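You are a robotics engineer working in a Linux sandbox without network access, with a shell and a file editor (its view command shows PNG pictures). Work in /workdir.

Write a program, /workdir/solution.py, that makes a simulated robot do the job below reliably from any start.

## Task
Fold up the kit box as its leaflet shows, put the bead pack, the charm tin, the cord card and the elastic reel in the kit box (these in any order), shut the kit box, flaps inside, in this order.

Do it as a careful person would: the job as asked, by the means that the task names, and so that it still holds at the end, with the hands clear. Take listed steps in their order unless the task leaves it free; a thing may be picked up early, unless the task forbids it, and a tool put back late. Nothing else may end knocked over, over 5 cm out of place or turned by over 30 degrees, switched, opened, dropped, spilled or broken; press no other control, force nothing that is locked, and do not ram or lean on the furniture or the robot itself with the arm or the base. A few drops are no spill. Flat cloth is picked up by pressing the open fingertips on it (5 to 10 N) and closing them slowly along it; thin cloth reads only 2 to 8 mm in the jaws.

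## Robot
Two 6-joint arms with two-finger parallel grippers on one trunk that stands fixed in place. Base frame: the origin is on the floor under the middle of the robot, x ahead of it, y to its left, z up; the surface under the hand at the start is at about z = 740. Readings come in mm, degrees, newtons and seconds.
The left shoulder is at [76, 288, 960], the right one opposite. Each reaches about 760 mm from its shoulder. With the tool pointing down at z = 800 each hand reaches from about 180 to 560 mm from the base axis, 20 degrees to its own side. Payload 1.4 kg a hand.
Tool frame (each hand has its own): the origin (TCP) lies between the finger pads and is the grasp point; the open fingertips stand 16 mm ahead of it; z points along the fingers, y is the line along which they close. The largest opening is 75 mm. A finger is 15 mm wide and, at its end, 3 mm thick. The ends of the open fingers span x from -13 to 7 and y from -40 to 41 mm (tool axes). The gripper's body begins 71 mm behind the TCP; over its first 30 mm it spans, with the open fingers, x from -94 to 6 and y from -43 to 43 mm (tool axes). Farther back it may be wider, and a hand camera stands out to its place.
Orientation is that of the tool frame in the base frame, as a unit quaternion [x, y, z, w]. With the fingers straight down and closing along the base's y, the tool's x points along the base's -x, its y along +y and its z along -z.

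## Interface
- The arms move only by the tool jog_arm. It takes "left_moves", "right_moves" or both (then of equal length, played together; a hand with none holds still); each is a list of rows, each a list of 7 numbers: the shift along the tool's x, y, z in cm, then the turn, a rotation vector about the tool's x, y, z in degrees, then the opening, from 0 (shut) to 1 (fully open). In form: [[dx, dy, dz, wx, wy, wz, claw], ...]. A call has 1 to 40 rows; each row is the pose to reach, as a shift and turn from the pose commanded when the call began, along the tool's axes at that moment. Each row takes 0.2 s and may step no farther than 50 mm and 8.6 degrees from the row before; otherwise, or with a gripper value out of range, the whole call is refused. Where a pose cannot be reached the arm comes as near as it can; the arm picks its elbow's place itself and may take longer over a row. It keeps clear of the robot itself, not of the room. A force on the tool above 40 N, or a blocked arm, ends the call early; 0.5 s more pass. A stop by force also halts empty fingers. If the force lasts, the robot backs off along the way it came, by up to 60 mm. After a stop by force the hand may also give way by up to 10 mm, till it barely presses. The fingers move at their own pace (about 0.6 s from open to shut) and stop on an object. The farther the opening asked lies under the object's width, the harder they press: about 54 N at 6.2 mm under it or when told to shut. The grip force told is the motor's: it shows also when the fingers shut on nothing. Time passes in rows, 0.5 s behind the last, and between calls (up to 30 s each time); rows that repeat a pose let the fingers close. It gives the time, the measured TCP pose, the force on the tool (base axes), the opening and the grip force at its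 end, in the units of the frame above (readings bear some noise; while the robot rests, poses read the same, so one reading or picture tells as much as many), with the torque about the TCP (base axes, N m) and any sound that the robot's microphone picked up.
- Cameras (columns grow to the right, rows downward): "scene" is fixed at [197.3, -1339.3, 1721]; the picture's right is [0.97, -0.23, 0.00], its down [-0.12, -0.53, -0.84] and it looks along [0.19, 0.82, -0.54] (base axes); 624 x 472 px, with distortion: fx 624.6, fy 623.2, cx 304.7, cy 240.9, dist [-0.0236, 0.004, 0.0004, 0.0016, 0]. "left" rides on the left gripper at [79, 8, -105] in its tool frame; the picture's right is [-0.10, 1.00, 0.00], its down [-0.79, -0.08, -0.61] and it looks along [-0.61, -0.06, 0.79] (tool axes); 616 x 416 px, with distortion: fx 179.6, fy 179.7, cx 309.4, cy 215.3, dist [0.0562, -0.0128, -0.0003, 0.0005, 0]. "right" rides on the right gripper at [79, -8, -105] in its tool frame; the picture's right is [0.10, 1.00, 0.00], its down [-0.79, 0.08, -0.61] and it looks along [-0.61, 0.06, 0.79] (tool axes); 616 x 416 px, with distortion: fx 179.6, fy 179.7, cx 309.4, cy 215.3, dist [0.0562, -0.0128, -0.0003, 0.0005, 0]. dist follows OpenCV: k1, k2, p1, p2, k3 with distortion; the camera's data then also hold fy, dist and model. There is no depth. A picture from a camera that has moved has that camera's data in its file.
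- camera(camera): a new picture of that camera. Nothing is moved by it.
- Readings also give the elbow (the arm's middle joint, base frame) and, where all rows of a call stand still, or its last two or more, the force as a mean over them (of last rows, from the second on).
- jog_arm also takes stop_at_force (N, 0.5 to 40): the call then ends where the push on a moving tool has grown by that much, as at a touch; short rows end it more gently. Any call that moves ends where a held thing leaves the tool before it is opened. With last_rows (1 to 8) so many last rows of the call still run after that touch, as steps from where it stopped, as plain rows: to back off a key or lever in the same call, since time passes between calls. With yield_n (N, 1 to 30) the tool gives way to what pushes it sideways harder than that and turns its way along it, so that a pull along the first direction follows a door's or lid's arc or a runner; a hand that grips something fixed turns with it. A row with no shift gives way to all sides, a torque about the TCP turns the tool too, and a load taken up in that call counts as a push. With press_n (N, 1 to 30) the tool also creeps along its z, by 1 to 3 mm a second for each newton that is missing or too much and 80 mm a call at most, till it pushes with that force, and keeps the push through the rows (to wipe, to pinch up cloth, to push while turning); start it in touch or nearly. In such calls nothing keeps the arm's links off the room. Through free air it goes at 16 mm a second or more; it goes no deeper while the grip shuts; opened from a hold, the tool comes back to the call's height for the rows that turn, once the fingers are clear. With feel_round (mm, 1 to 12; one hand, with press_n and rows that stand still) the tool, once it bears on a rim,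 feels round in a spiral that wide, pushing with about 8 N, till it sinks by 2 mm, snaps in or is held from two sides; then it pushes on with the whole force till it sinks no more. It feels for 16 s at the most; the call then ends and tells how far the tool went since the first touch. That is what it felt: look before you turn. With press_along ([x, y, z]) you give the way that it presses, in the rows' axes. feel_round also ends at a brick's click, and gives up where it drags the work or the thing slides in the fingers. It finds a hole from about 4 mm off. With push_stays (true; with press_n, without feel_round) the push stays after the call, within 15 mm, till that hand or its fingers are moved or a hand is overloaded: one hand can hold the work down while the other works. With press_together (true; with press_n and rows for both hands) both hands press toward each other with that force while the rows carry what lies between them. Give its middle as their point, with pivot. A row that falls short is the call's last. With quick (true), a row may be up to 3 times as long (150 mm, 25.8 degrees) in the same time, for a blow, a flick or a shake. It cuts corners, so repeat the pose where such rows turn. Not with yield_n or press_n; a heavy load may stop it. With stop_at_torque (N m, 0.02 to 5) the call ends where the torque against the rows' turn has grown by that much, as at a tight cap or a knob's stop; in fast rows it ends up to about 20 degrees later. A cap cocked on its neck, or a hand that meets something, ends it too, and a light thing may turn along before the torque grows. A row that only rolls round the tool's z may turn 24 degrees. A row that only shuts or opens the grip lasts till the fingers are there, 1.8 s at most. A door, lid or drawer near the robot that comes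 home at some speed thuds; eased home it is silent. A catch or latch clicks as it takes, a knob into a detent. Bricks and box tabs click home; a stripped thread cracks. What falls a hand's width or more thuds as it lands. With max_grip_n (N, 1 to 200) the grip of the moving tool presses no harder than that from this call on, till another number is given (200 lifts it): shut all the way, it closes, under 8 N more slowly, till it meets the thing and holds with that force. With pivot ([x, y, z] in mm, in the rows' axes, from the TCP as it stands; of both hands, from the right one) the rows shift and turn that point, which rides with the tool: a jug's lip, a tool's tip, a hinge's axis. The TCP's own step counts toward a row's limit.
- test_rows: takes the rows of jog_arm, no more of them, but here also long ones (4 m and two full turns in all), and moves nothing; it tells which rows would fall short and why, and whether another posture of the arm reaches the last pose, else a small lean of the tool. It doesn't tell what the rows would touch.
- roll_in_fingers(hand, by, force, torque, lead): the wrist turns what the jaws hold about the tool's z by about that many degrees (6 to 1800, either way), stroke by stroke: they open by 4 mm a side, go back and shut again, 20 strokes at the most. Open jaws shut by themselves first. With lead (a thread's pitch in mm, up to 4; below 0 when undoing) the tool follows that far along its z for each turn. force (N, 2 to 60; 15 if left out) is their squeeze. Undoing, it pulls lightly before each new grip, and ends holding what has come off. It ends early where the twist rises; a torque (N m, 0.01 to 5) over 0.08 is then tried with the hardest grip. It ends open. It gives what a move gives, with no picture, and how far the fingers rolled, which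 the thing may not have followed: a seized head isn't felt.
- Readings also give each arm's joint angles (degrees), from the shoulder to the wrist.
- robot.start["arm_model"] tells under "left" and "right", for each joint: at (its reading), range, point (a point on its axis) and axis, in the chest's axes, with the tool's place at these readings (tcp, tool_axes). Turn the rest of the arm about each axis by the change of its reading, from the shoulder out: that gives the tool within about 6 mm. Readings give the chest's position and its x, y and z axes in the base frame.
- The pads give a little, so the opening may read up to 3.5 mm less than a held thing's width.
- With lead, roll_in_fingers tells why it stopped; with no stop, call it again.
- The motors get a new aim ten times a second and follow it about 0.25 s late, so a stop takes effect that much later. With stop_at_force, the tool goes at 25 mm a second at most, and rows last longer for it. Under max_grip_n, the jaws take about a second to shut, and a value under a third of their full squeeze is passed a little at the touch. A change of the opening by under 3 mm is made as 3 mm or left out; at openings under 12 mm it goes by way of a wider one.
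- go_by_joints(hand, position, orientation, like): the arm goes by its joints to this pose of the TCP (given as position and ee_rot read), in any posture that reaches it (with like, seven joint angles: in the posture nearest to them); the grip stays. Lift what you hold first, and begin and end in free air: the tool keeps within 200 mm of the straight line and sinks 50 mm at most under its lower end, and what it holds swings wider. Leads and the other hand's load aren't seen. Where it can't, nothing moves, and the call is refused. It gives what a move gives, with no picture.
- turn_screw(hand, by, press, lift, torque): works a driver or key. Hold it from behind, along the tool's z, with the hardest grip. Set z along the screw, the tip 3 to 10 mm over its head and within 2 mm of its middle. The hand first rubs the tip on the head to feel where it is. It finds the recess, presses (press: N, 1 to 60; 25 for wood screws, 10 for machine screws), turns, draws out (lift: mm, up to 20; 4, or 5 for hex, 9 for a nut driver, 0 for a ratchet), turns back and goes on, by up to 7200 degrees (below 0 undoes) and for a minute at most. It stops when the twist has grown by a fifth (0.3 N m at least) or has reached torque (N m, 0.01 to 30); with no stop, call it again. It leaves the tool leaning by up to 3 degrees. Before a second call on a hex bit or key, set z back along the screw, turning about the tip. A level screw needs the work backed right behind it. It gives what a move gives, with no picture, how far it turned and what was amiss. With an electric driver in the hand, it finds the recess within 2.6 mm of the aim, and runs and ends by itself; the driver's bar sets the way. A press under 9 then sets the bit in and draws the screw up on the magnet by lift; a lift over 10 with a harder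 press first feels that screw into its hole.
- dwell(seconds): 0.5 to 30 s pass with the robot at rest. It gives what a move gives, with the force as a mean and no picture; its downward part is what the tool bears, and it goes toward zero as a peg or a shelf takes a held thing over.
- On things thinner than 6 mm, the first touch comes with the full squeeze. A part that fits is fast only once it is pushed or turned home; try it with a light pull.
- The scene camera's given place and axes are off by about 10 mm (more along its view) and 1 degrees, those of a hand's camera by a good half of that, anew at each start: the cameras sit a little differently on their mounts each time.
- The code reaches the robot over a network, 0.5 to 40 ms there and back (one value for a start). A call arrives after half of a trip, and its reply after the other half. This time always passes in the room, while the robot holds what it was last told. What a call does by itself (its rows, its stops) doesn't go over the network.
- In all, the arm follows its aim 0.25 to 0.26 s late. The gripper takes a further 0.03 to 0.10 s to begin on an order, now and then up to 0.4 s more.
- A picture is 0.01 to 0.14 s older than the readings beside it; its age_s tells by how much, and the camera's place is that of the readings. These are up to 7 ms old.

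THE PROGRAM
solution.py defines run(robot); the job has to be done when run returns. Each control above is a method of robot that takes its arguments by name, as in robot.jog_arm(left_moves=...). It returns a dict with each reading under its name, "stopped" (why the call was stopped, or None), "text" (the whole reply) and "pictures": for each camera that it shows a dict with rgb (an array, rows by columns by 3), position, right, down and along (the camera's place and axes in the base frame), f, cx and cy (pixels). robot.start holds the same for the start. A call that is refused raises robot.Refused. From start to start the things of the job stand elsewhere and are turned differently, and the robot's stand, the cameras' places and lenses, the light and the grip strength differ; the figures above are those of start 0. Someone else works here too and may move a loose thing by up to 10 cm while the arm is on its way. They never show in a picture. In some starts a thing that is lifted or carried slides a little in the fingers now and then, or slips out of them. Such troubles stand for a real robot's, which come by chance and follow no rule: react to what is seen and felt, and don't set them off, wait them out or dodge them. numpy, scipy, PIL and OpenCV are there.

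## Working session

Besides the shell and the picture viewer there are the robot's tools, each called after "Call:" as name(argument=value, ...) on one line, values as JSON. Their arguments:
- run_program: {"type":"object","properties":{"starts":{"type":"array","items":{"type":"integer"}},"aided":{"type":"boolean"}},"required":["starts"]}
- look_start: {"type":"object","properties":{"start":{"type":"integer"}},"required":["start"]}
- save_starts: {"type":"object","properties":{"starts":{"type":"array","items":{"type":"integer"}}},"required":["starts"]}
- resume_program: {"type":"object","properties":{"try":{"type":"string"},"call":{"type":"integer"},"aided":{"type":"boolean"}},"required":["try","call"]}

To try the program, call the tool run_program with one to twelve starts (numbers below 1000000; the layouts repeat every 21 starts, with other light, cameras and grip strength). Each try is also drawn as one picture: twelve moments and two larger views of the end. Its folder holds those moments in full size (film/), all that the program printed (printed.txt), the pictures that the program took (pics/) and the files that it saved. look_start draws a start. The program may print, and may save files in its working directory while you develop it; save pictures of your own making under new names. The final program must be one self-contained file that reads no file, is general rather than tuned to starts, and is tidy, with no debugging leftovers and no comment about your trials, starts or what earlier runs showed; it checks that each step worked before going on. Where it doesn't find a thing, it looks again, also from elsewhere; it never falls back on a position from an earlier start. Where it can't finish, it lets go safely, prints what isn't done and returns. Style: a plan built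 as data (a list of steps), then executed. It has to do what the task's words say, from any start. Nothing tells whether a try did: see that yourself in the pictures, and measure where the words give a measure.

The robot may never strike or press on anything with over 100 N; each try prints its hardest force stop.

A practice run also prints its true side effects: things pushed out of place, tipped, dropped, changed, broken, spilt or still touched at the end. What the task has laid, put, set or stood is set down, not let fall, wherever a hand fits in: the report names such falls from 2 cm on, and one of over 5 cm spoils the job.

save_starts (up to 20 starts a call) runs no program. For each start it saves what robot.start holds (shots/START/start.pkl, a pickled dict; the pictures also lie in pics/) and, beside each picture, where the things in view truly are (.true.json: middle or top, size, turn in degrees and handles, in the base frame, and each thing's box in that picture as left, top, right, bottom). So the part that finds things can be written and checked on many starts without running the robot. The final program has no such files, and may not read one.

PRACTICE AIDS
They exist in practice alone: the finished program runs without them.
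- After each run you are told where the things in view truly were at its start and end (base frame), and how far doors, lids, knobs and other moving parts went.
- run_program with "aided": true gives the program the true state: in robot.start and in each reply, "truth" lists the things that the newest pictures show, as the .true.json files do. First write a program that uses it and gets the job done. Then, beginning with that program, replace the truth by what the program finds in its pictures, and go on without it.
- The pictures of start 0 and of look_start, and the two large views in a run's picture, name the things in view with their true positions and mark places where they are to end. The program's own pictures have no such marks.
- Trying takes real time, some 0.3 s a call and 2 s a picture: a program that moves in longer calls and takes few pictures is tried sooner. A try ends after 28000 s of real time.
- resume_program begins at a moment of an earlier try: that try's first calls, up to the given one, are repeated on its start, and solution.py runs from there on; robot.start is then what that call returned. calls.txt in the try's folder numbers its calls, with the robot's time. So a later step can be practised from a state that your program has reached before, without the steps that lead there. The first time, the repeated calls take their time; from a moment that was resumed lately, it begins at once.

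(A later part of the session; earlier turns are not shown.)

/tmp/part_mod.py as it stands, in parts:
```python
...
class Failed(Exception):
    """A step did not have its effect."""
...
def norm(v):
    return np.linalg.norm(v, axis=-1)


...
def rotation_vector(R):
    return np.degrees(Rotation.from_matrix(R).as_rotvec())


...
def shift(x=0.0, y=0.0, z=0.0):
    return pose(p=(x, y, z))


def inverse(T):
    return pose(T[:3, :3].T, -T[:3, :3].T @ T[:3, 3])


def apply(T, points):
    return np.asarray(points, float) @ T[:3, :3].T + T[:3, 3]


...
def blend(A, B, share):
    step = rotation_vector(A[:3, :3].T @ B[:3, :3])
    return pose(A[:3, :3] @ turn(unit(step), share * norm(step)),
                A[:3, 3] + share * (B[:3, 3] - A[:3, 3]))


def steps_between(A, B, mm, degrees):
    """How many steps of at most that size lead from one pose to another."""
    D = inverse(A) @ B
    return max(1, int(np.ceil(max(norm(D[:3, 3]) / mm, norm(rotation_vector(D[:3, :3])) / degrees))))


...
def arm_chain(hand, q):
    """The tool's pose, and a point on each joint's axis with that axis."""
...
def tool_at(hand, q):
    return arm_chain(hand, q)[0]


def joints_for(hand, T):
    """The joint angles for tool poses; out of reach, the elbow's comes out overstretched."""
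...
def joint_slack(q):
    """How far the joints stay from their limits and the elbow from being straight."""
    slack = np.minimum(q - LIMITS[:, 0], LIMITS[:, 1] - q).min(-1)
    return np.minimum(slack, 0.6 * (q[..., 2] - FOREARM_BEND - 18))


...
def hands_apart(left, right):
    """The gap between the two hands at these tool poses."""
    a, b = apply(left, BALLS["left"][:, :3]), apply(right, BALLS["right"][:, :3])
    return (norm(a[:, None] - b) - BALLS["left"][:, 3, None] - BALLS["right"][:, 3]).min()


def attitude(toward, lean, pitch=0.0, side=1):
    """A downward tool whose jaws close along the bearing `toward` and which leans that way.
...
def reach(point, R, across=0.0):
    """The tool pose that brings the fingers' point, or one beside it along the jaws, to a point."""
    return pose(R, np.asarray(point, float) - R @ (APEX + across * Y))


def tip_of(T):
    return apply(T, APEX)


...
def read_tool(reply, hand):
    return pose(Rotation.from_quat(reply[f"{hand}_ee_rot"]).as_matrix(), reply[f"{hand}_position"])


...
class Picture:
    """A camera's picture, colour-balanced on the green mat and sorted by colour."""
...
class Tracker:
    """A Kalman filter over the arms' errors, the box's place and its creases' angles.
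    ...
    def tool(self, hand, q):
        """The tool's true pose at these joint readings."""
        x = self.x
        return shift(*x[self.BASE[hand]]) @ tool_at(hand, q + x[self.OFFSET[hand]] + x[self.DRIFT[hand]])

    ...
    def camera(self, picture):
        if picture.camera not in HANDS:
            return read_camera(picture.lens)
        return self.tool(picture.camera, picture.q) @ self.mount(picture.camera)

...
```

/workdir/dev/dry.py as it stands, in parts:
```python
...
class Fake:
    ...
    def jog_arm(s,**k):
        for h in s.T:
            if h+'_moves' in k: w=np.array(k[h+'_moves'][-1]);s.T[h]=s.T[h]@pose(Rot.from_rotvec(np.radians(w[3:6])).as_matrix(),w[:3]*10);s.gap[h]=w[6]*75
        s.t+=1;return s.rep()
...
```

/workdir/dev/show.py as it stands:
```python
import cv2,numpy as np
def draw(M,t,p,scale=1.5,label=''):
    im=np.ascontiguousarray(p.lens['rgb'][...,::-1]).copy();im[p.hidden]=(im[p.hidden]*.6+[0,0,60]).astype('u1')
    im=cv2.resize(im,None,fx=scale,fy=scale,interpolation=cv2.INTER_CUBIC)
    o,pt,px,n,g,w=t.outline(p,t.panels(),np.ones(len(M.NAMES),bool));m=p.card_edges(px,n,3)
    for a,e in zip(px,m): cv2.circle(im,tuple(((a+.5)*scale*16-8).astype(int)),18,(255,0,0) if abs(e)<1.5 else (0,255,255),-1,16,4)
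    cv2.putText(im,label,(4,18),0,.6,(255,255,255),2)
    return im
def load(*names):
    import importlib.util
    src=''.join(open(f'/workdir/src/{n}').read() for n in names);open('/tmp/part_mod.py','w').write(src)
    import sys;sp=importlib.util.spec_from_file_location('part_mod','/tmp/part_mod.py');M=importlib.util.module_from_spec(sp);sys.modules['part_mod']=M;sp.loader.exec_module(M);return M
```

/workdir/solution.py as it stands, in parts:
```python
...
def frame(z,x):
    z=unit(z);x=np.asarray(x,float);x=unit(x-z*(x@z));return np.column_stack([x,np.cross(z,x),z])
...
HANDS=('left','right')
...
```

View /workdir/v/a.png

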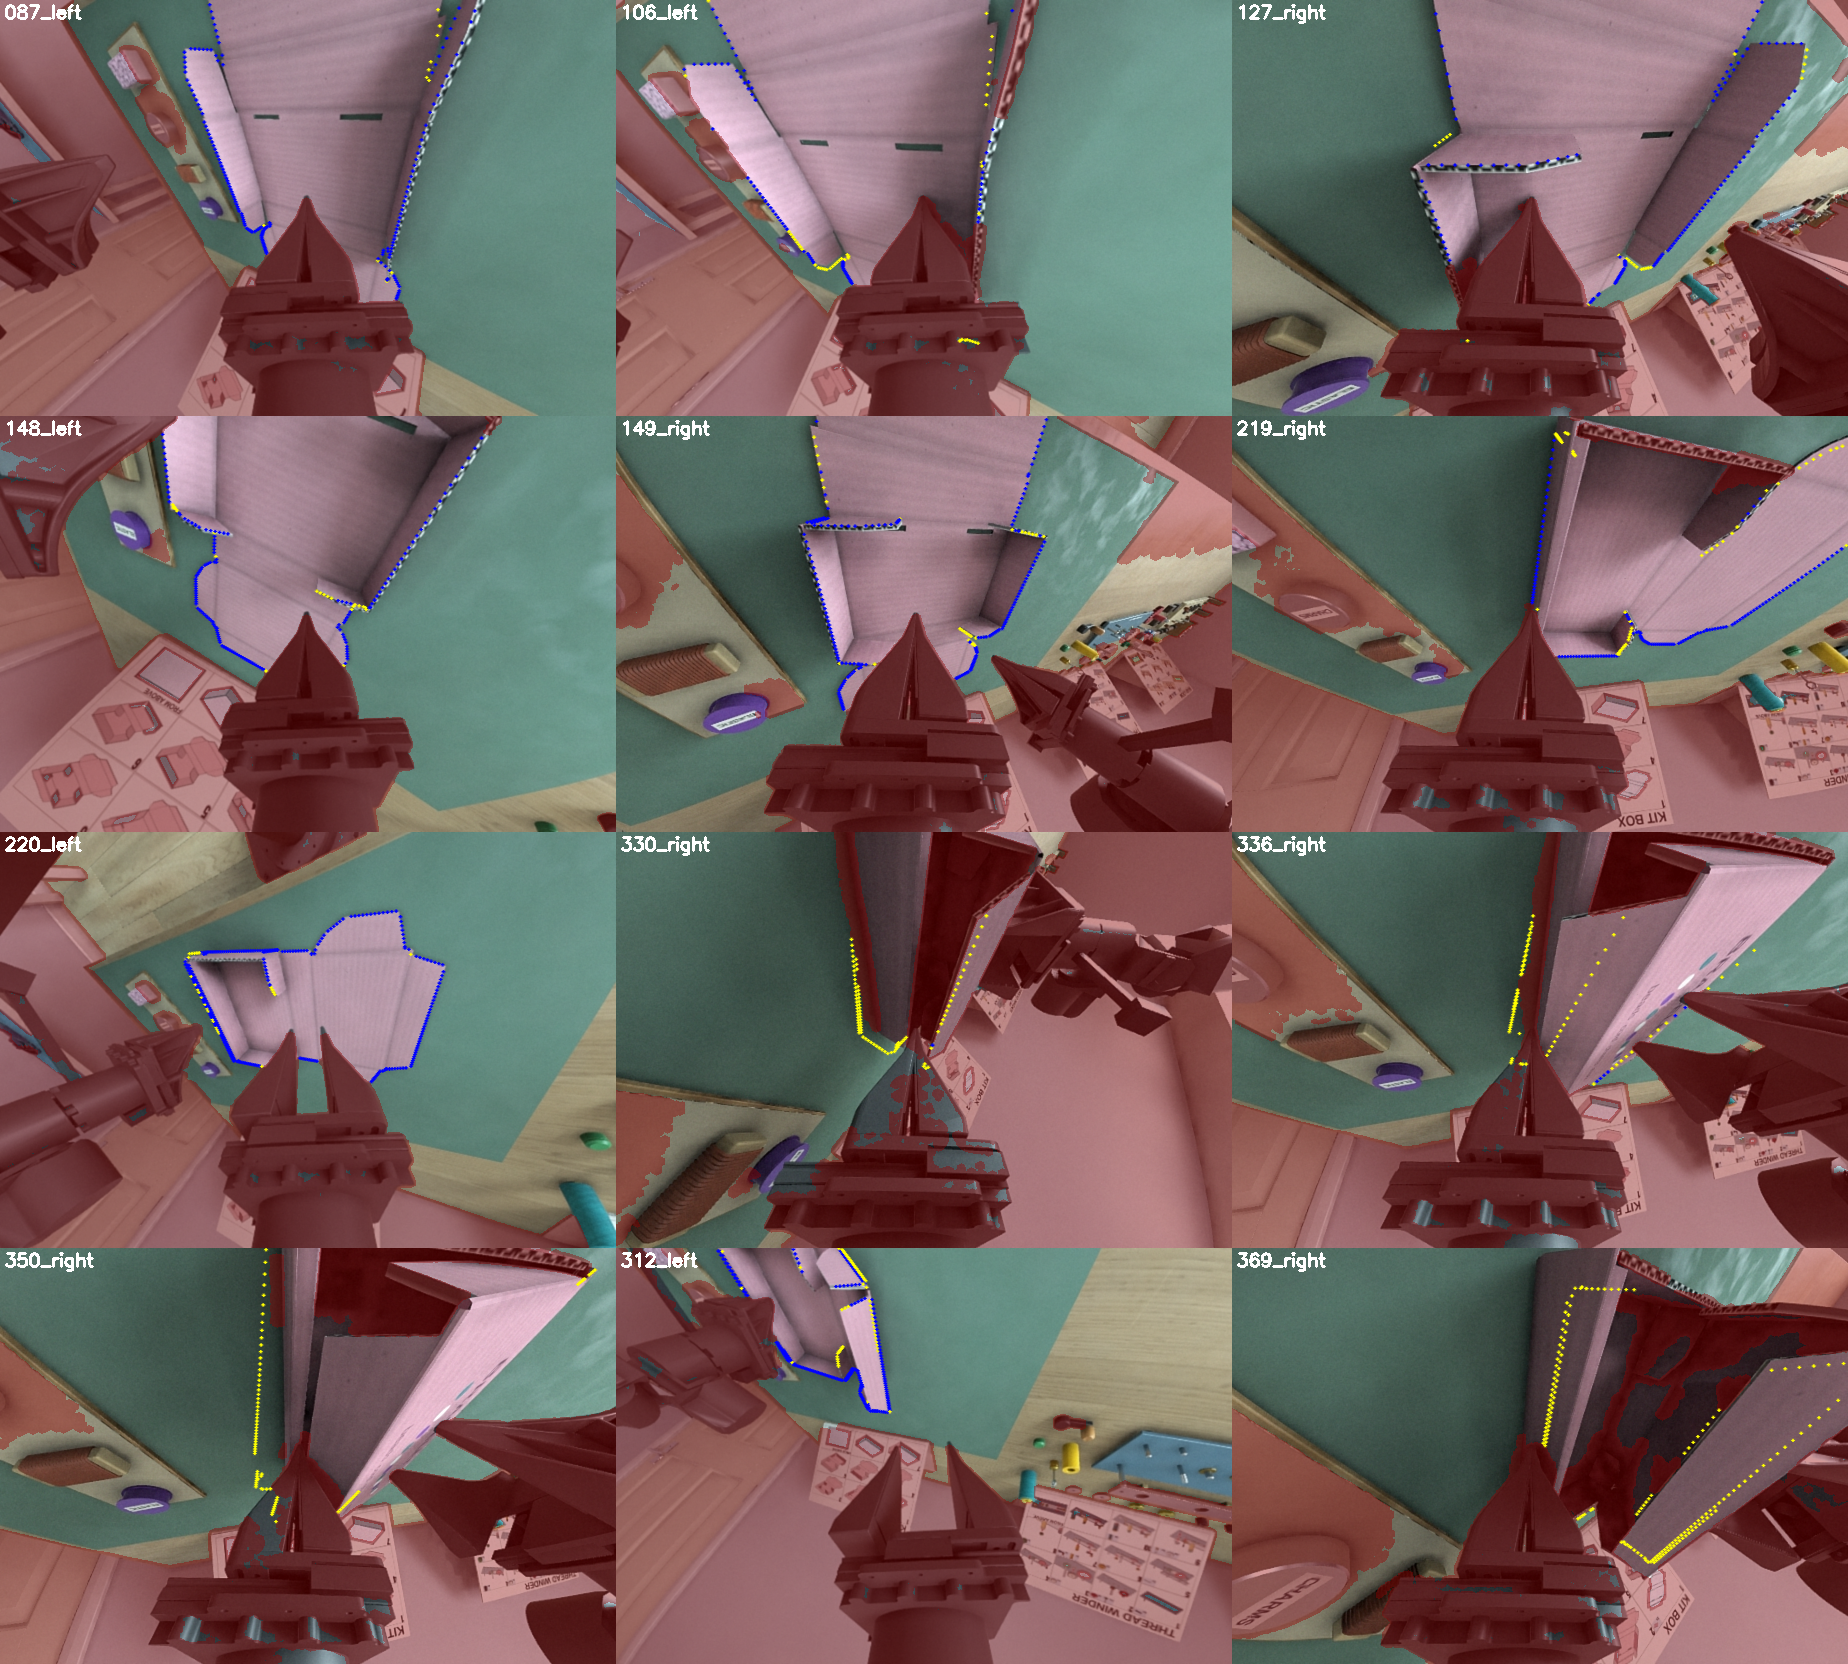

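```bash
cd /workdir; grep -h -E "!!|STOPPED" runs/*/printed.txt | sed -E 's/[0-9]+(\.[0-9]+)?/N/g' | sort | uniq -c | sort -rn | cut -c1-330 | head -20; echo; grep -E "up[0-9]|^L aim|^R aim" runs/01[3-7]*/printed.txt | cut -c1-170 | head -70; echo; cut -c1-170 runs/026*/printed.txt | head -16;  cut -c1-170 runs/027*/printed.txt
```

```text
      5   !! ['stopped in row N (left hand): the held thing left the tool; the commanded pose is now the measured one']
      2   !! ["right hand out of reach, approached as far as the arm can: row N (row N: the arm would meet the robot's body; short by N mm and N degrees)"]
      1 STOPPED stopped in row N (right hand): the force on the tool changed by as much as was asked; the commanded pose now lies on the row's line, as far along as the tool got
      1   !! ['stops so far: N, the hardest at N N']
      1   !! ['stops so far: N, the hardest at N N', 'stopped in row N (left hand): the force on the tool passed its limit at N N (the readings are from after the stop); the commanded pose is now the measured one']
      1   !! ['stopped in row N (right hand): the held thing left the tool; the commanded pose is now the measured one']
      1   !! ['heard: click, click']

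runs/016_start19/printed.txt:up10 t20 l tip [-138.2   -5.     7.3] e [ 2.7 -5.  -0.5] F [-9.4  0.1 -1.8] g 0 | ls=10 | [-0.  0.  1.] -90.0 
runs/016_start19/printed.txt:up20 t21 l tip [-135.6   -5.    16.4] e [ 3.2 -5.   1.1] F [-11.7  -6.8   0.1] g 0 | ls=22 | [-0.  0.  1.] -90.0 
runs/016_start19/printed.txt:up30 t22 l tip [-121.6   -6.7   22.5] e [14.  -6.7  0.1] F [-7.3 -8.7  2. ] g 0 | ls=10 | [-0.  0.  1.] -90.0 
runs/016_start19/printed.txt:L aim28 got19 r38 f2.0 fe0.6 t28 l tip [-134.2   -1.6   10.9] e [-8.9 -1.6 -2. ] F [-5.   8.2 -4.9] g 0 | ls=23 | [-0.  0.  1.] -90.0 
runs/016_start19/printed.txt:L aim37 got27 r38 f3.6 fe1.9 t28 l tip [-131.8   -1.6   15.9] e [-8.7 -1.6 -1.4] F [-6.3  7.6 -4.9] g 0 | ls=30 | [-0.  0.  1.] -90.0 
runs/016_start19/printed.txt:L aim45 got34 r37 f5.3 fe3.8 t29 l tip [-129.    -2.3   19.5] e [-8.6 -2.3 -1.4] F [-7.7  2.2 -3.6] g 0 | ls=35 | [-0.  0.  1.] -90.0 
runs/016_start19/printed.txt:L aim52 got68 r37 f7.2 fe5.1 t30 l tip [-112.5   -1.3   33.4] e [ 5.3 -1.3  9.7] F [-4.4  2.1 -1.5] g 0 | ls=66 | [-0.  0.  1.] -90.0 
runs/016_start19/printed.txt:L aim86 got100 r34 f5.5 fe3.6 t31 l tip [-93.4  -1.6  34.7] e [ 8.1 -1.6  3. ] F [-3.8  3.4 -2. ] g 0 | ls=97 | [-0.  0.  1.] -90.0 
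runs/016_start19/printed.txt:L aim118 got119 r32 f4.0 fe5.3 t32 l tip [-83.8  -2.4  30. ] e [ 0.7 -2.4  0.3] F [-5.1  5.6  0.2] g 0 | ls=115 | [-0.  0.  1.] -90.0 
runs/016_start19/printed.txt:L aim137 got140 r31 f4.3 fe4.0 t33 l tip [-74.9  -2.7  23.1] e [ 1.  -2.7 -1.2] F [-2.9  0.6  5.9] g 0 | ls=134 | [-0.  0.  1.] -90.0 
runs/016_start19/printed.txt:L aim158 got144 r29 f4.3 fe11.0 t34 l tip [-73.9  -2.8  21.3] e [-5.  -2.8  5.9] F [-3.5 -4.3  9.8] g 0 | lfe=-4 ls=137 lbe=-4 | [-0.  0.  1.
runs/016_start19/printed.txt:L aim162 got146 r29 f6.6 fe12.0 t35 l tip [-73.1  -2.9  20.2] e [-5.1 -2.9  6.6] F [-5.  -2.1  9.4] g 0 | lfe=-9 ls=139 lbe=-9 | [-0.  0.  1.
runs/016_start19/printed.txt:L aim164 got150 r29 f9.1 fe13.9 t36 l tip [-72.4  -3.   18.3] e [-4.9 -3.   5.9] F [-5.3 -0.6 14. ] g 0 | lfe=-15 ls=142 lbe=-14 | [-0.  0.  
runs/016_start19/printed.txt:L aim168 got154 r28 f11.4 fe16.3 t36 l tip [-71.9  -3.2  16.5] e [-5.1 -3.2  6.1] F [-6.1 -3.8 16.1] g 0 | lfe=-21 ls=144 lbe=-21 | [-0.  0. 
runs/016_start19/printed.txt:L aim172 got157 r28 f13.8 fe19.0 t37 l tip [-71.6  -3.2  15. ] e [-5.3 -3.2  6.5] F [-4.6  1.2 17.5] g 0 | lfe=-27 ls=146 lbe=-27 | [-0.  0. 
runs/016_start19/printed.txt:L aim175 got159 r27 f14.0 fe19.9 t38 l tip [-71.2  -3.1  13.7] e [-5.3 -3.1  6.7] F [-5.   2.5 18.9] g 0 | lfe=-33 ls=148 lbe=-33 | [-0.  0. 
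runs/017_start19/printed.txt:up10 t18 l tip [-137.8   -5.     7. ] e [ 3.  -5.  -0.8] F [-10.   -4.8  -0.7] g 0 | ls=10 | [-0.  0.  1.] -89.0 
runs/017_start19/printed.txt:up20 t19 l tip [-135.8   -5.    14.8] e [ 3.  -5.  -0.5] F [-10.8  -2.7  -1.3] g 0 | ls=19 | [-0.  0.  1.] -89.0 
runs/017_start19/printed.txt:up30 t20 l tip [-131.6   -5.    23.9] e [ 4.  -5.   1.5] F [-10.3  -5.6   2. ] g 0 | ls=33 | [-0.  0.  1.] -89.0 
runs/017_start19/printed.txt:L aim35 got26 r36 f3.0 fe1.8 ls=30
runs/017_start19/printed.txt:L aim51 got50 r35 f4.6 fe4.5 ls=50
runs/017_start19/printed.txt:L aim75 got82 r33 f5.1 fe4.6 ls=77
runs/017_start19/printed.txt:L aim107 got110 r32 f4.6 fe4.2 ls=106
runs/017_start19/printed.txt:L aim135 got139 r30 f4.5 fe3.9 ls=133
runs/017_start19/printed.txt:L aim143 got142 r30 f4.4 fe6.6 ls=135
runs/017_start19/printed.txt:R aim35 got59 r31 f3.0 fe0.5 lfe=-1 ls=69 lbe=-1
runs/017_start19/printed.txt:R aim84 got85 r30 f0.2 fe0.0 lfe=-1 ls=69 lbe=-1
runs/017_start19/printed.txt:R aim110 got112 r31 f0.4 fe0.0 lfe=-1 ls=69 lbe=-1
runs/017_start19/printed.txt:R aim137 got139 r29 f0.6 fe-0.6 lfe=-1 ls=69 lbe=-1
runs/017_start19/printed.txt:R aim143 got147 r30 f0.7 fe-0.5 lfe=-1 ls=69 lbe=-1

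lifted t200 l tip [-100.5   15.3   43.4] e [-1.5  0.7 -0.4] F [ 2.4 -1.4 -1.9] g 2 r tip [   9.6 -169.8    6. ] e [-0.4 -0.8 -1.8] F [-3.6 -2.6  4.1] g 0 | rfe=84 lfe=83 
lowered t203 l tip [-105.1   13.    19.4] e [-6.1  1.4 -0.6] F [-5.4  5.2  7. ] g 2 r tip [   9.5 -138.1    8.1] e [-0.5  2.9  1.3] F [-2.1 -2.7 -1. ] g 0 | iw=5 wt=6 fw=
wall aim25 got26 off[2.3 0.8 0.6] f2.5 g0 fw=17 wt=8 iw=7 rs=80 [0.6 0.3 2. ]
wall aim39 got38 off[ 2.5  0.6 -0.4] f2.1 g0 fw=28 wt=9 iw=7 rs=80 [0.6 0.3 1. ]
wall aim51 got50 off[0.3 0.1 0.8] f2.7 g0 fw=40 wt=8 iw=7 rs=80 [0.4 0.3 4. ]
wall aim63 got65 off[-1.4 -1.   0.5] f3.1 g0 fw=55 wt=8 iw=7 rs=80 [0.3 0.4 3. ]
wall aim78 got79 off[-1.7 -0.8  0.9] f2.8 g0 fw=70 wt=8 iw=7 rs=80 [0.2 0.4 3. ]
wall aim90 got91 off[-1.4  0.  -0. ] f2.7 g0 fw=82 wt=8 iw=6 rs=80 [0.1 0.4 1. ]
== wall up t211 | iw=6 wt=8 fw=82 rfe=88 lfe=89 rs=80 ls=91 rbe=90 lbe=88 rlw=1 | [0.1 0.4 1. ] -10.0 
roll aim105 got107 off[-5.5 -0.  -0.4] f4.0 g0 fw=89 wt=7 iw=6 rs=80 [0.1 0.5 1. ]
roll aim121 got118 off[-5.5 -1.4 -4.1] f3.9 g25 fw=91 wt=11 iw=9 rs=80 [0.1 0.5 1. ]
roll aim132 got129 off[-6.3 -1.1 -1.8] f4.5 g39 fw=91 wt=17 iw=12 rs=80 [0.1 0.4 1. ]
roll aim143 got141 off[-6.4  0.1  0.1] f5.1 g50 fw=91 wt=28 iw=13 rs=80 [-0.   0.2  1. ]
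roll aim155 got159 off[-6.3 -0.4 -0.3] f5.6 g50 fw=91 wt=45 iw=13 rs=80 [-0.1  0.2  1. ]
roll aim173 got177 off[-6.4 -1.3 -0.1] f5.2 g43 fw=91 wt=59 iw=15 rs=82 [-0.1 -0.   1. ]
roll aim191 got204 off[-7.  -8.6  1.9] f4.8 g39 fw=82 wt=94 iw=14 rs=90 [-0.2 -0.4  1. ]
sq20 t226 r tip [ 11.7 -59.2  15.9] e [-2.2 -3.2 -9.2] F [1.6 3.3 3.9] g 20 | iw=85 wt=77 fw=88 rfe=89 lfe=90 rs=88 ls=91 rbe=90 lbe=88 rlw=1 | [ 1.  -1.8  1. ] -10.0 
1.0
sq15 t228 r tip [ 12.1 -60.8  12.6] e [-1.7 -2.3 -9.4] F [0.7 1.  2.8] g 15 | iw=96 wt=74 fw=89 rfe=90 lfe=90 rs=88 ls=91 rbe=90 lbe=88 rlw=1 | [ 1.  -1.8  1. ] -10.0 
1.0
sq12 t230 r tip [ 11.1 -63.4   7.5] e [ -2.8  -3.4 -13.5] F [0.3 2.5 3.7] g 12 | iw=108 wt=70 fw=90 rfe=90 lfe=90 rs=88 ls=91 rbe=90 lbe=88 rlw=1 | [ 1.  -1.8  1. ] -10.0
1.1
sq12 t231 r tip [  9.1 -64.3   1. ] e [ -4.7  -4.3 -17. ] F [-2.2 -1.4 10.7] g 12 | iw=108 wt=70 fw=90 rfe=90 lfe=90 rs=88 ls=91 rbe=90 lbe=88 rlw=1 | [ 1.  -1.8  1. ] -1
0.6
N8 t233 r tip [  8.6 -64.    0.5] e [ -5.3  -2.5 -15.6] F [ 2.   3.6 14. ] g 9 | iw=108 wt=72 fw=90 rfe=90 lfe=90 rs=88 ls=91 rbe=90 lbe=88 rlw=1 | [ 1.  -1.8  1. ] -10.0
37.5
N15 t234 r tip [  6.3 -65.3  -3. ] e [ -7.6  -3.8 -16. ] F [-0.7 -0.4 23.2] g 9 | iw=108 wt=72 fw=90 rfe=90 lfe=90 rs=88 ls=91 rbe=90 lbe=88 rlw=1 | [ 1.  -1.8  1. ] -10.
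37.8
N30 t236 r tip [  4.6 -66.6  -6.5] e [ -9.3  -5.1 -17.5] F [ 0.1  3.7 27.7] g 9 | iw=108 wt=72 fw=90 rfe=90 lfe=90 rs=88 ls=91 rbe=90 lbe=88 rlw=1 | [ 1.  -1.8  1. ] -10.
37.6
opened t239 r tip [ 16.2 -65.6  17.6] e [ 2.3 -4.1 -3.4] F [ 1.  -0.4 -3.7] g 38 | iw=105 wt=73 fw=90 rfe=90 lfe=90 rs=88 ls=91 rbe=90 lbe=88 rlw=1 | [ 1.  -1.8  2. ] -10
```

```bash
cd /workdir; cat > src/d_motion.py <<'EOF'
# ---------------------------------------------------------------- moving the soft arms

FRICTION = np.array([0.22, 0.8, 0.55, 0.4, 0.5, 0.35])     # how far each joint trails its command
STIFFNESS = np.array([80.0, 80.0, 80.0, 40.0, 10.0, 10.0])  # N m per radian
PARK = np.array([0.0, 12.0, 108.0, 55.0, 90.0, 0.0])        # joint angles out of the other arm's way


@dataclass
class Arm:
    sent: np.ndarray        # the pose that the robot was last told
    target: np.ndarray      # the joint readings that are wanted
    gap: float
    sliding: np.ndarray = field(default_factory=lambda: np.zeros(6))    # which way each joint last went
    trim: np.ndarray = field(default_factory=lambda: np.zeros(6))       # what is added against sagging
    push: np.ndarray = field(default_factory=lambda: np.zeros(3))       # the force that the tip exerts


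class Arms:
    """Moves both tools to true poses, given in a working frame, and lets their tips push."""

    def __init__(self, robot, tracker):
        self.robot, self.tracker, self.reply = robot, tracker, robot.start
        self.frame, self.heard = np.eye(4), ""
        self.arm = {h: Arm(read_tool(self.reply, h), self.joints(h), min(self.gap(h), OPENING)) for h in HANDS}

    def joints(self, hand):
        return joints_for(hand, read_tool(self.reply, hand))

    def gap(self, hand):
        return self.reply[f"{hand}_finger_gap"]

    def pose(self, hand):
        return inverse(self.frame) @ self.tracker.tool(hand, self.joints(hand))

    def aim(self, hand):
        return inverse(self.frame) @ self.tracker.tool(hand, self.arm[hand].target)

    def tip(self, hand):
        return tip_of(self.pose(hand))

    def push(self, hand):
        return self.frame[:3, :3].T @ self.arm[hand].push

    def go(self, paths, push=None, gap=None, mm=30.0, degrees=6.0, hold=0):
        """Take hands through poses together; hands that are not named keep their pose and push."""
        paths = {h: list(path) if isinstance(path, list) else [path] for h, path in paths.items()}
        count = max(map(len, paths.values()))
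        paths = {h: [self.aim(h)] + path + path[-1:] * (count - len(path)) for h, path in paths.items()}
        rows = {h: [] for h in paths}
        for k in range(count):
            n = max(steps_between(path[k], path[k + 1], mm, degrees) for path in paths.values())
            for h, path in paths.items():
                rows[h] += [self.frame @ blend(path[k], path[k + 1], (i + 1) / n) for i in range(n)]
        self.run({h: self.tracker.joints(h, np.array(poses)) for h, poses in rows.items()}, push, gap, hold)

    def run(self, routes, push=None, gap=None, hold=0):
        """Follow rows of joint angles, leading each joint by its friction and by the load it is to bear."""
        for hand, route in routes.items():
            if joint_slack(route).min() < -7 or (abs(route - np.clip(route, *LIMITS.T)) > 1.5).any():
                raise Failed(f"the {hand} hand cannot reach")
        commands = {}
        for hand, route in routes.items():
            arm, commands[hand] = self.arm[hand], []
            wanted = self.frame[:3, :3] @ (push or {}).get(hand, np.zeros(3))
            for i, q in enumerate(list(route) + [route[-1]] * hold):
                arm.sliding = np.clip(arm.sliding + (q - arm.target) / 0.25, -1, 1)
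                arm.target, arm.push = q, wanted if i else (arm.push + wanted) / 2
                T, centres, axes = arm_chain(hand, q)
                torque = (np.cross((tip_of(T) - centres) / 1000, arm.push) * axes).sum(1)
                command = q + arm.sliding * FRICTION + arm.trim + np.degrees(torque / STIFFNESS)
                command[2] = max(command[2], FOREARM_BEND + 4)
                commands[hand].append(tool_at(hand, np.clip(command, *(LIMITS + (0.5, -0.5)).T)))
            arm.gap = float(np.clip((gap or {}).get(hand, arm.gap), 0, OPENING))
        self.send(commands)

    def send(self, commands):
        """Jog through commanded poses, in calls and steps of the size that the robot takes."""
        def row(hand, T):
            D = inverse(self.arm[hand].sent) @ T
            return [*map(float, D[:3, 3] / 10), *map(float, rotation_vector(D[:3, :3])), self.arm[hand].gap / OPENING]

        hands, todo = list(commands), list(zip(*commands.values()))
        while todo:
            rows, last = [], [self.arm[h].sent for h in hands]
            for poses in todo:
                n = max(steps_between(A, B, 48, 8.4) for A, B in zip(last, poses))
                rows += [[blend(A, B, (i + 1) / n) for A, B in zip(last, poses)] for i in range(n)]
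                last = poses
            batch, todo = rows[:40], rows[40:]
            self.reply = self.robot.jog_arm(
                **{f"{h}_moves": [row(h, poses[i]) for poses in batch] for i, h in enumerate(hands)})
            text, stopped = self.reply["text"], self.reply["stopped"]
            self.heard += "".join(line for line in text.splitlines() if line.startswith("heard"))
            for hand, T in zip(hands, batch[-1]):
                self.arm[hand].sent = read_tool(self.reply, hand) if stopped else T
            if stopped and "left the tool" in stopped:
                done = int(stopped.split("row ")[1].split()[0])
                todo = batch[min(done, len(batch) - 1):] + todo
            elif stopped or "out of reach" in text:
                self.start_over(hands)
                raise Failed(stopped or "a pose was out of reach")

    def start_over(self, hands):
        """Take the present poses as the commanded ones."""
        for hand in hands:
            self.arm[hand] = Arm(read_tool(self.reply, hand), self.joints(hand), self.arm[hand].gap)

    def settle(self, *hands, within=1.5):
        """Trim free hands' commands till their tips are where they are meant to be."""
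        for _ in range(3):
            off = [h for h in hands if norm(self.tip(h) - tip_of(self.aim(h))) > within]
            if not off:
                return
            for hand in off:
                arm = self.arm[hand]
                miss = arm.target - self.joints(hand)
                against = (miss * arm.sliding < 0) & (abs(miss) > 0.12)
                arm.sliding = np.where(against, np.sign(miss), arm.sliding)
                arm.trim = np.clip(arm.trim + np.where(against, 0.0, 0.8 * miss), -1.5, 1.5)
            self.run({h: self.arm[h].target[None] for h in off}, hold=1)

    def rise(self, *hands, height=110.0, gap=None):
        """Lift hands straight up from where they are till their tips are that high over the table."""
        paths = {}
        for hand in hands:
            T = self.pose(hand)
            lift = TABLE + height - apply(self.frame, tip_of(T))[2]
            if lift > 1:
                self.arm[hand].target = self.joints(hand)
                paths[hand] = shift(z=lift) @ T
        if paths:
            self.go(paths, gap=gap)

    def swing(self, stops):
        """Rows of joint angles through stops, along which no tip sinks under its way's ends."""
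        rows = {h: [] for h in stops}
        for k in range(len(next(iter(stops.values()))) - 1):
            n = max(int((abs(q[k + 1] - q[k]) / [5, 5, 6, 7, 7, 8]).max()) + 1 for q in stops.values())
            for hand, q in stops.items():
                low = min(tip_of(tool_at(hand, end))[2] for end in q[k:k + 2])
                for share in np.arange(1, n + 1) / n:
                    T = tool_at(hand, q[k] + share * (q[k + 1] - q[k]))
                    rows[hand].append(shift(z=max(0.0, low - tip_of(T)[2])) @ T)
        return rows

    def travel(self, goals, gap=None):
        """Swing raised hands to far poses (None parks one), round each other if need be."""
        ends = {h: PARK if T is None else self.tracker.joints(h, self.frame @ T) for h, T in goals.items()}
        ways = []
        for detour in ((), *[(h,) for h in goals], tuple(goals)):
            stops = {}
            for hand, end in ends.items():
                now = self.arm[hand].target
                aside = [np.r_[PARK[:5], q[5]] for q in (now, end)] if hand in detour else [now] * 2 * bool(detour)
                stops[hand] = [now, *aside, end]
            rows = self.swing(stops)
            poses = [rows.get(h) or itertools.repeat(tool_at(h, self.arm[h].target)) for h in HANDS]
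            ways.append((min(hands_apart(*pair) for pair in zip(*poses)), rows))
            if ways[-1][0] > 25:
                break
        rows = max(ways, key=lambda way: way[0])[1]
        for hand in goals:
            self.arm[hand].trim = np.zeros(6)
        self.run({h: joints_for(h, np.array(poses)) for h, poses in rows.items()}, gap=gap, hold=1)

    def wait(self, seconds):
        self.reply = self.robot.dwell(seconds=seconds)

    def picture(self, camera):
        self.reply = self.robot.camera(camera=camera)
        return Picture(camera, self.reply)


EOF
cat > dev/x1.py <<'EOF'
import pickle,time
SURVEY=[{'left':((380,230,900),90,10,0,1),'right':((360,-170,900),-90,10,0,-1)},
 {'left':((470,190,850),90,35,15,1),'right':((440,-40,860),-90,35,15,-1)},
 {'left':((400,200,860),170,15,10,-1),'right':((430,-120,850),-170,15,10,1)},
 {'left':((440,140,860),50,0,-10,1),'right':((400,-130,880),-50,25,5,-1)}]
def run(robot):
    t0=time.time();tr=Tracker(robot.start);A=Arms(robot,tr);LOG=[robot.start];np.set_printoptions(precision=2,suppress=True,linewidth=200);print('wall',t0)
    def res(tag):
        for h in HANDS:
            a=A.arm[h];print(tag,h[0],'tip',A.tip(h)-tip_of(A.aim(h)),'q',A.joints(h)-a.target,'dir',a.sliding)
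    for S in SURVEY:
        A.travel({h:reach(S[h][0],attitude(*S[h][1:])) for h in HANDS});res('moved')
        for h in HANDS: A.picture(h);LOG.append(A.reply)
        A.settle(*HANDS);res('settled')
    for d in((30,0,0),(0,30,0),(0,0,-30),(-30,0,0),(0,-30,0),(0,0,30)):
        A.go({h:shift(*d)@A.aim(h) for h in HANDS},mm=10);res('step')
    h='left';T=A.arm[h].sent;r=robot.go_by_joints(hand=h,position=list(map(float,T[:3,3])),orientation=list(map(float,Rotation.from_matrix(T[:3,:3]).as_quat())));A.reply=r;res('resync');print(r['clock'],r['text'][-300:])
    A.go({h:shift(20,0,0)@A.aim(h) for h in HANDS},mm=10);res('step')
    pickle.dump(LOG,open('log.pkl','wb'));print('wall',time.time(),time.time()-t0,A.reply['clock'])
EOF
cat src/[a-d]_*.py dev/x1.py > solution.py; python3 - <<'EOF'
import sys;sys.path.insert(0,'/workdir')
from solution import *
np.set_printoptions(precision=0,suppress=True)
print(tip_of(tool_at('left',PARK)))
for S in SURVEY:
    T={h:reach(S[h][0],attitude(*S[h][1:])) for h in HANDS};print([(joints_for(h,T[h]),round(joint_slack(joints_for(h,T[h])))) for h in HANDS],hands_apart(T['left'],T['right']))
EOF
```

```text
[349. 300. 888.]
[(array([ 6., 23., 92., 64., 80.,  6.]), 24), (array([16., 21., 95., 61., 80., 16.]), 27)] 342.1966709448242
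[(array([ 0., 32., 97., 32., 56., 11.]), 39), (array([ 22.,  29., 101.,  21.,  65.,  33.]), 42)] 245.2612047963417
[(array([ 21.,   9., 120.,  34.,  83., -80.]), 38), (array([ 31.,  22., 106.,  35.,  86., -70.]), 45)] 155.1037659081527
[(array([ 26.,  61.,  39.,  90.,  92., -14.]), -2), (array([ 18.,  41.,  71.,  73.,  65., -22.]), 15)] 122.12089658144129
```

```bash
cd /workdir; sed -i "s/'left':((440,140,860),50,0,-10,1),'right':((400,-130,880),-50,25,5,-1)/'left':((430,170,860),50,10,20,1),'right':((400,-130,880),-50,25,15,-1)/" dev/x1.py; cat src/[a-d]_*.py dev/x1.py > solution.py; python3 - <<'EOF'
import sys;sys.path.insert(0,'/workdir')
from solution import *
np.set_printoptions(precision=0,suppress=True)
for S in SURVEY[3:]:
    T={h:reach(S[h][0],attitude(*S[h][1:])) for h in HANDS};print([(joints_for(h,T[h]),round(joint_slack(joints_for(h,T[h])))) for h in HANDS],hands_apart(T['left'],T['right']))
EOF
```

```text
[(array([ 14.,  26.,  97.,  43.,  73., -22.]), 39), (array([ 16.,  31.,  86.,  58.,  61., -20.]), 30)] 213.34458348516443
```

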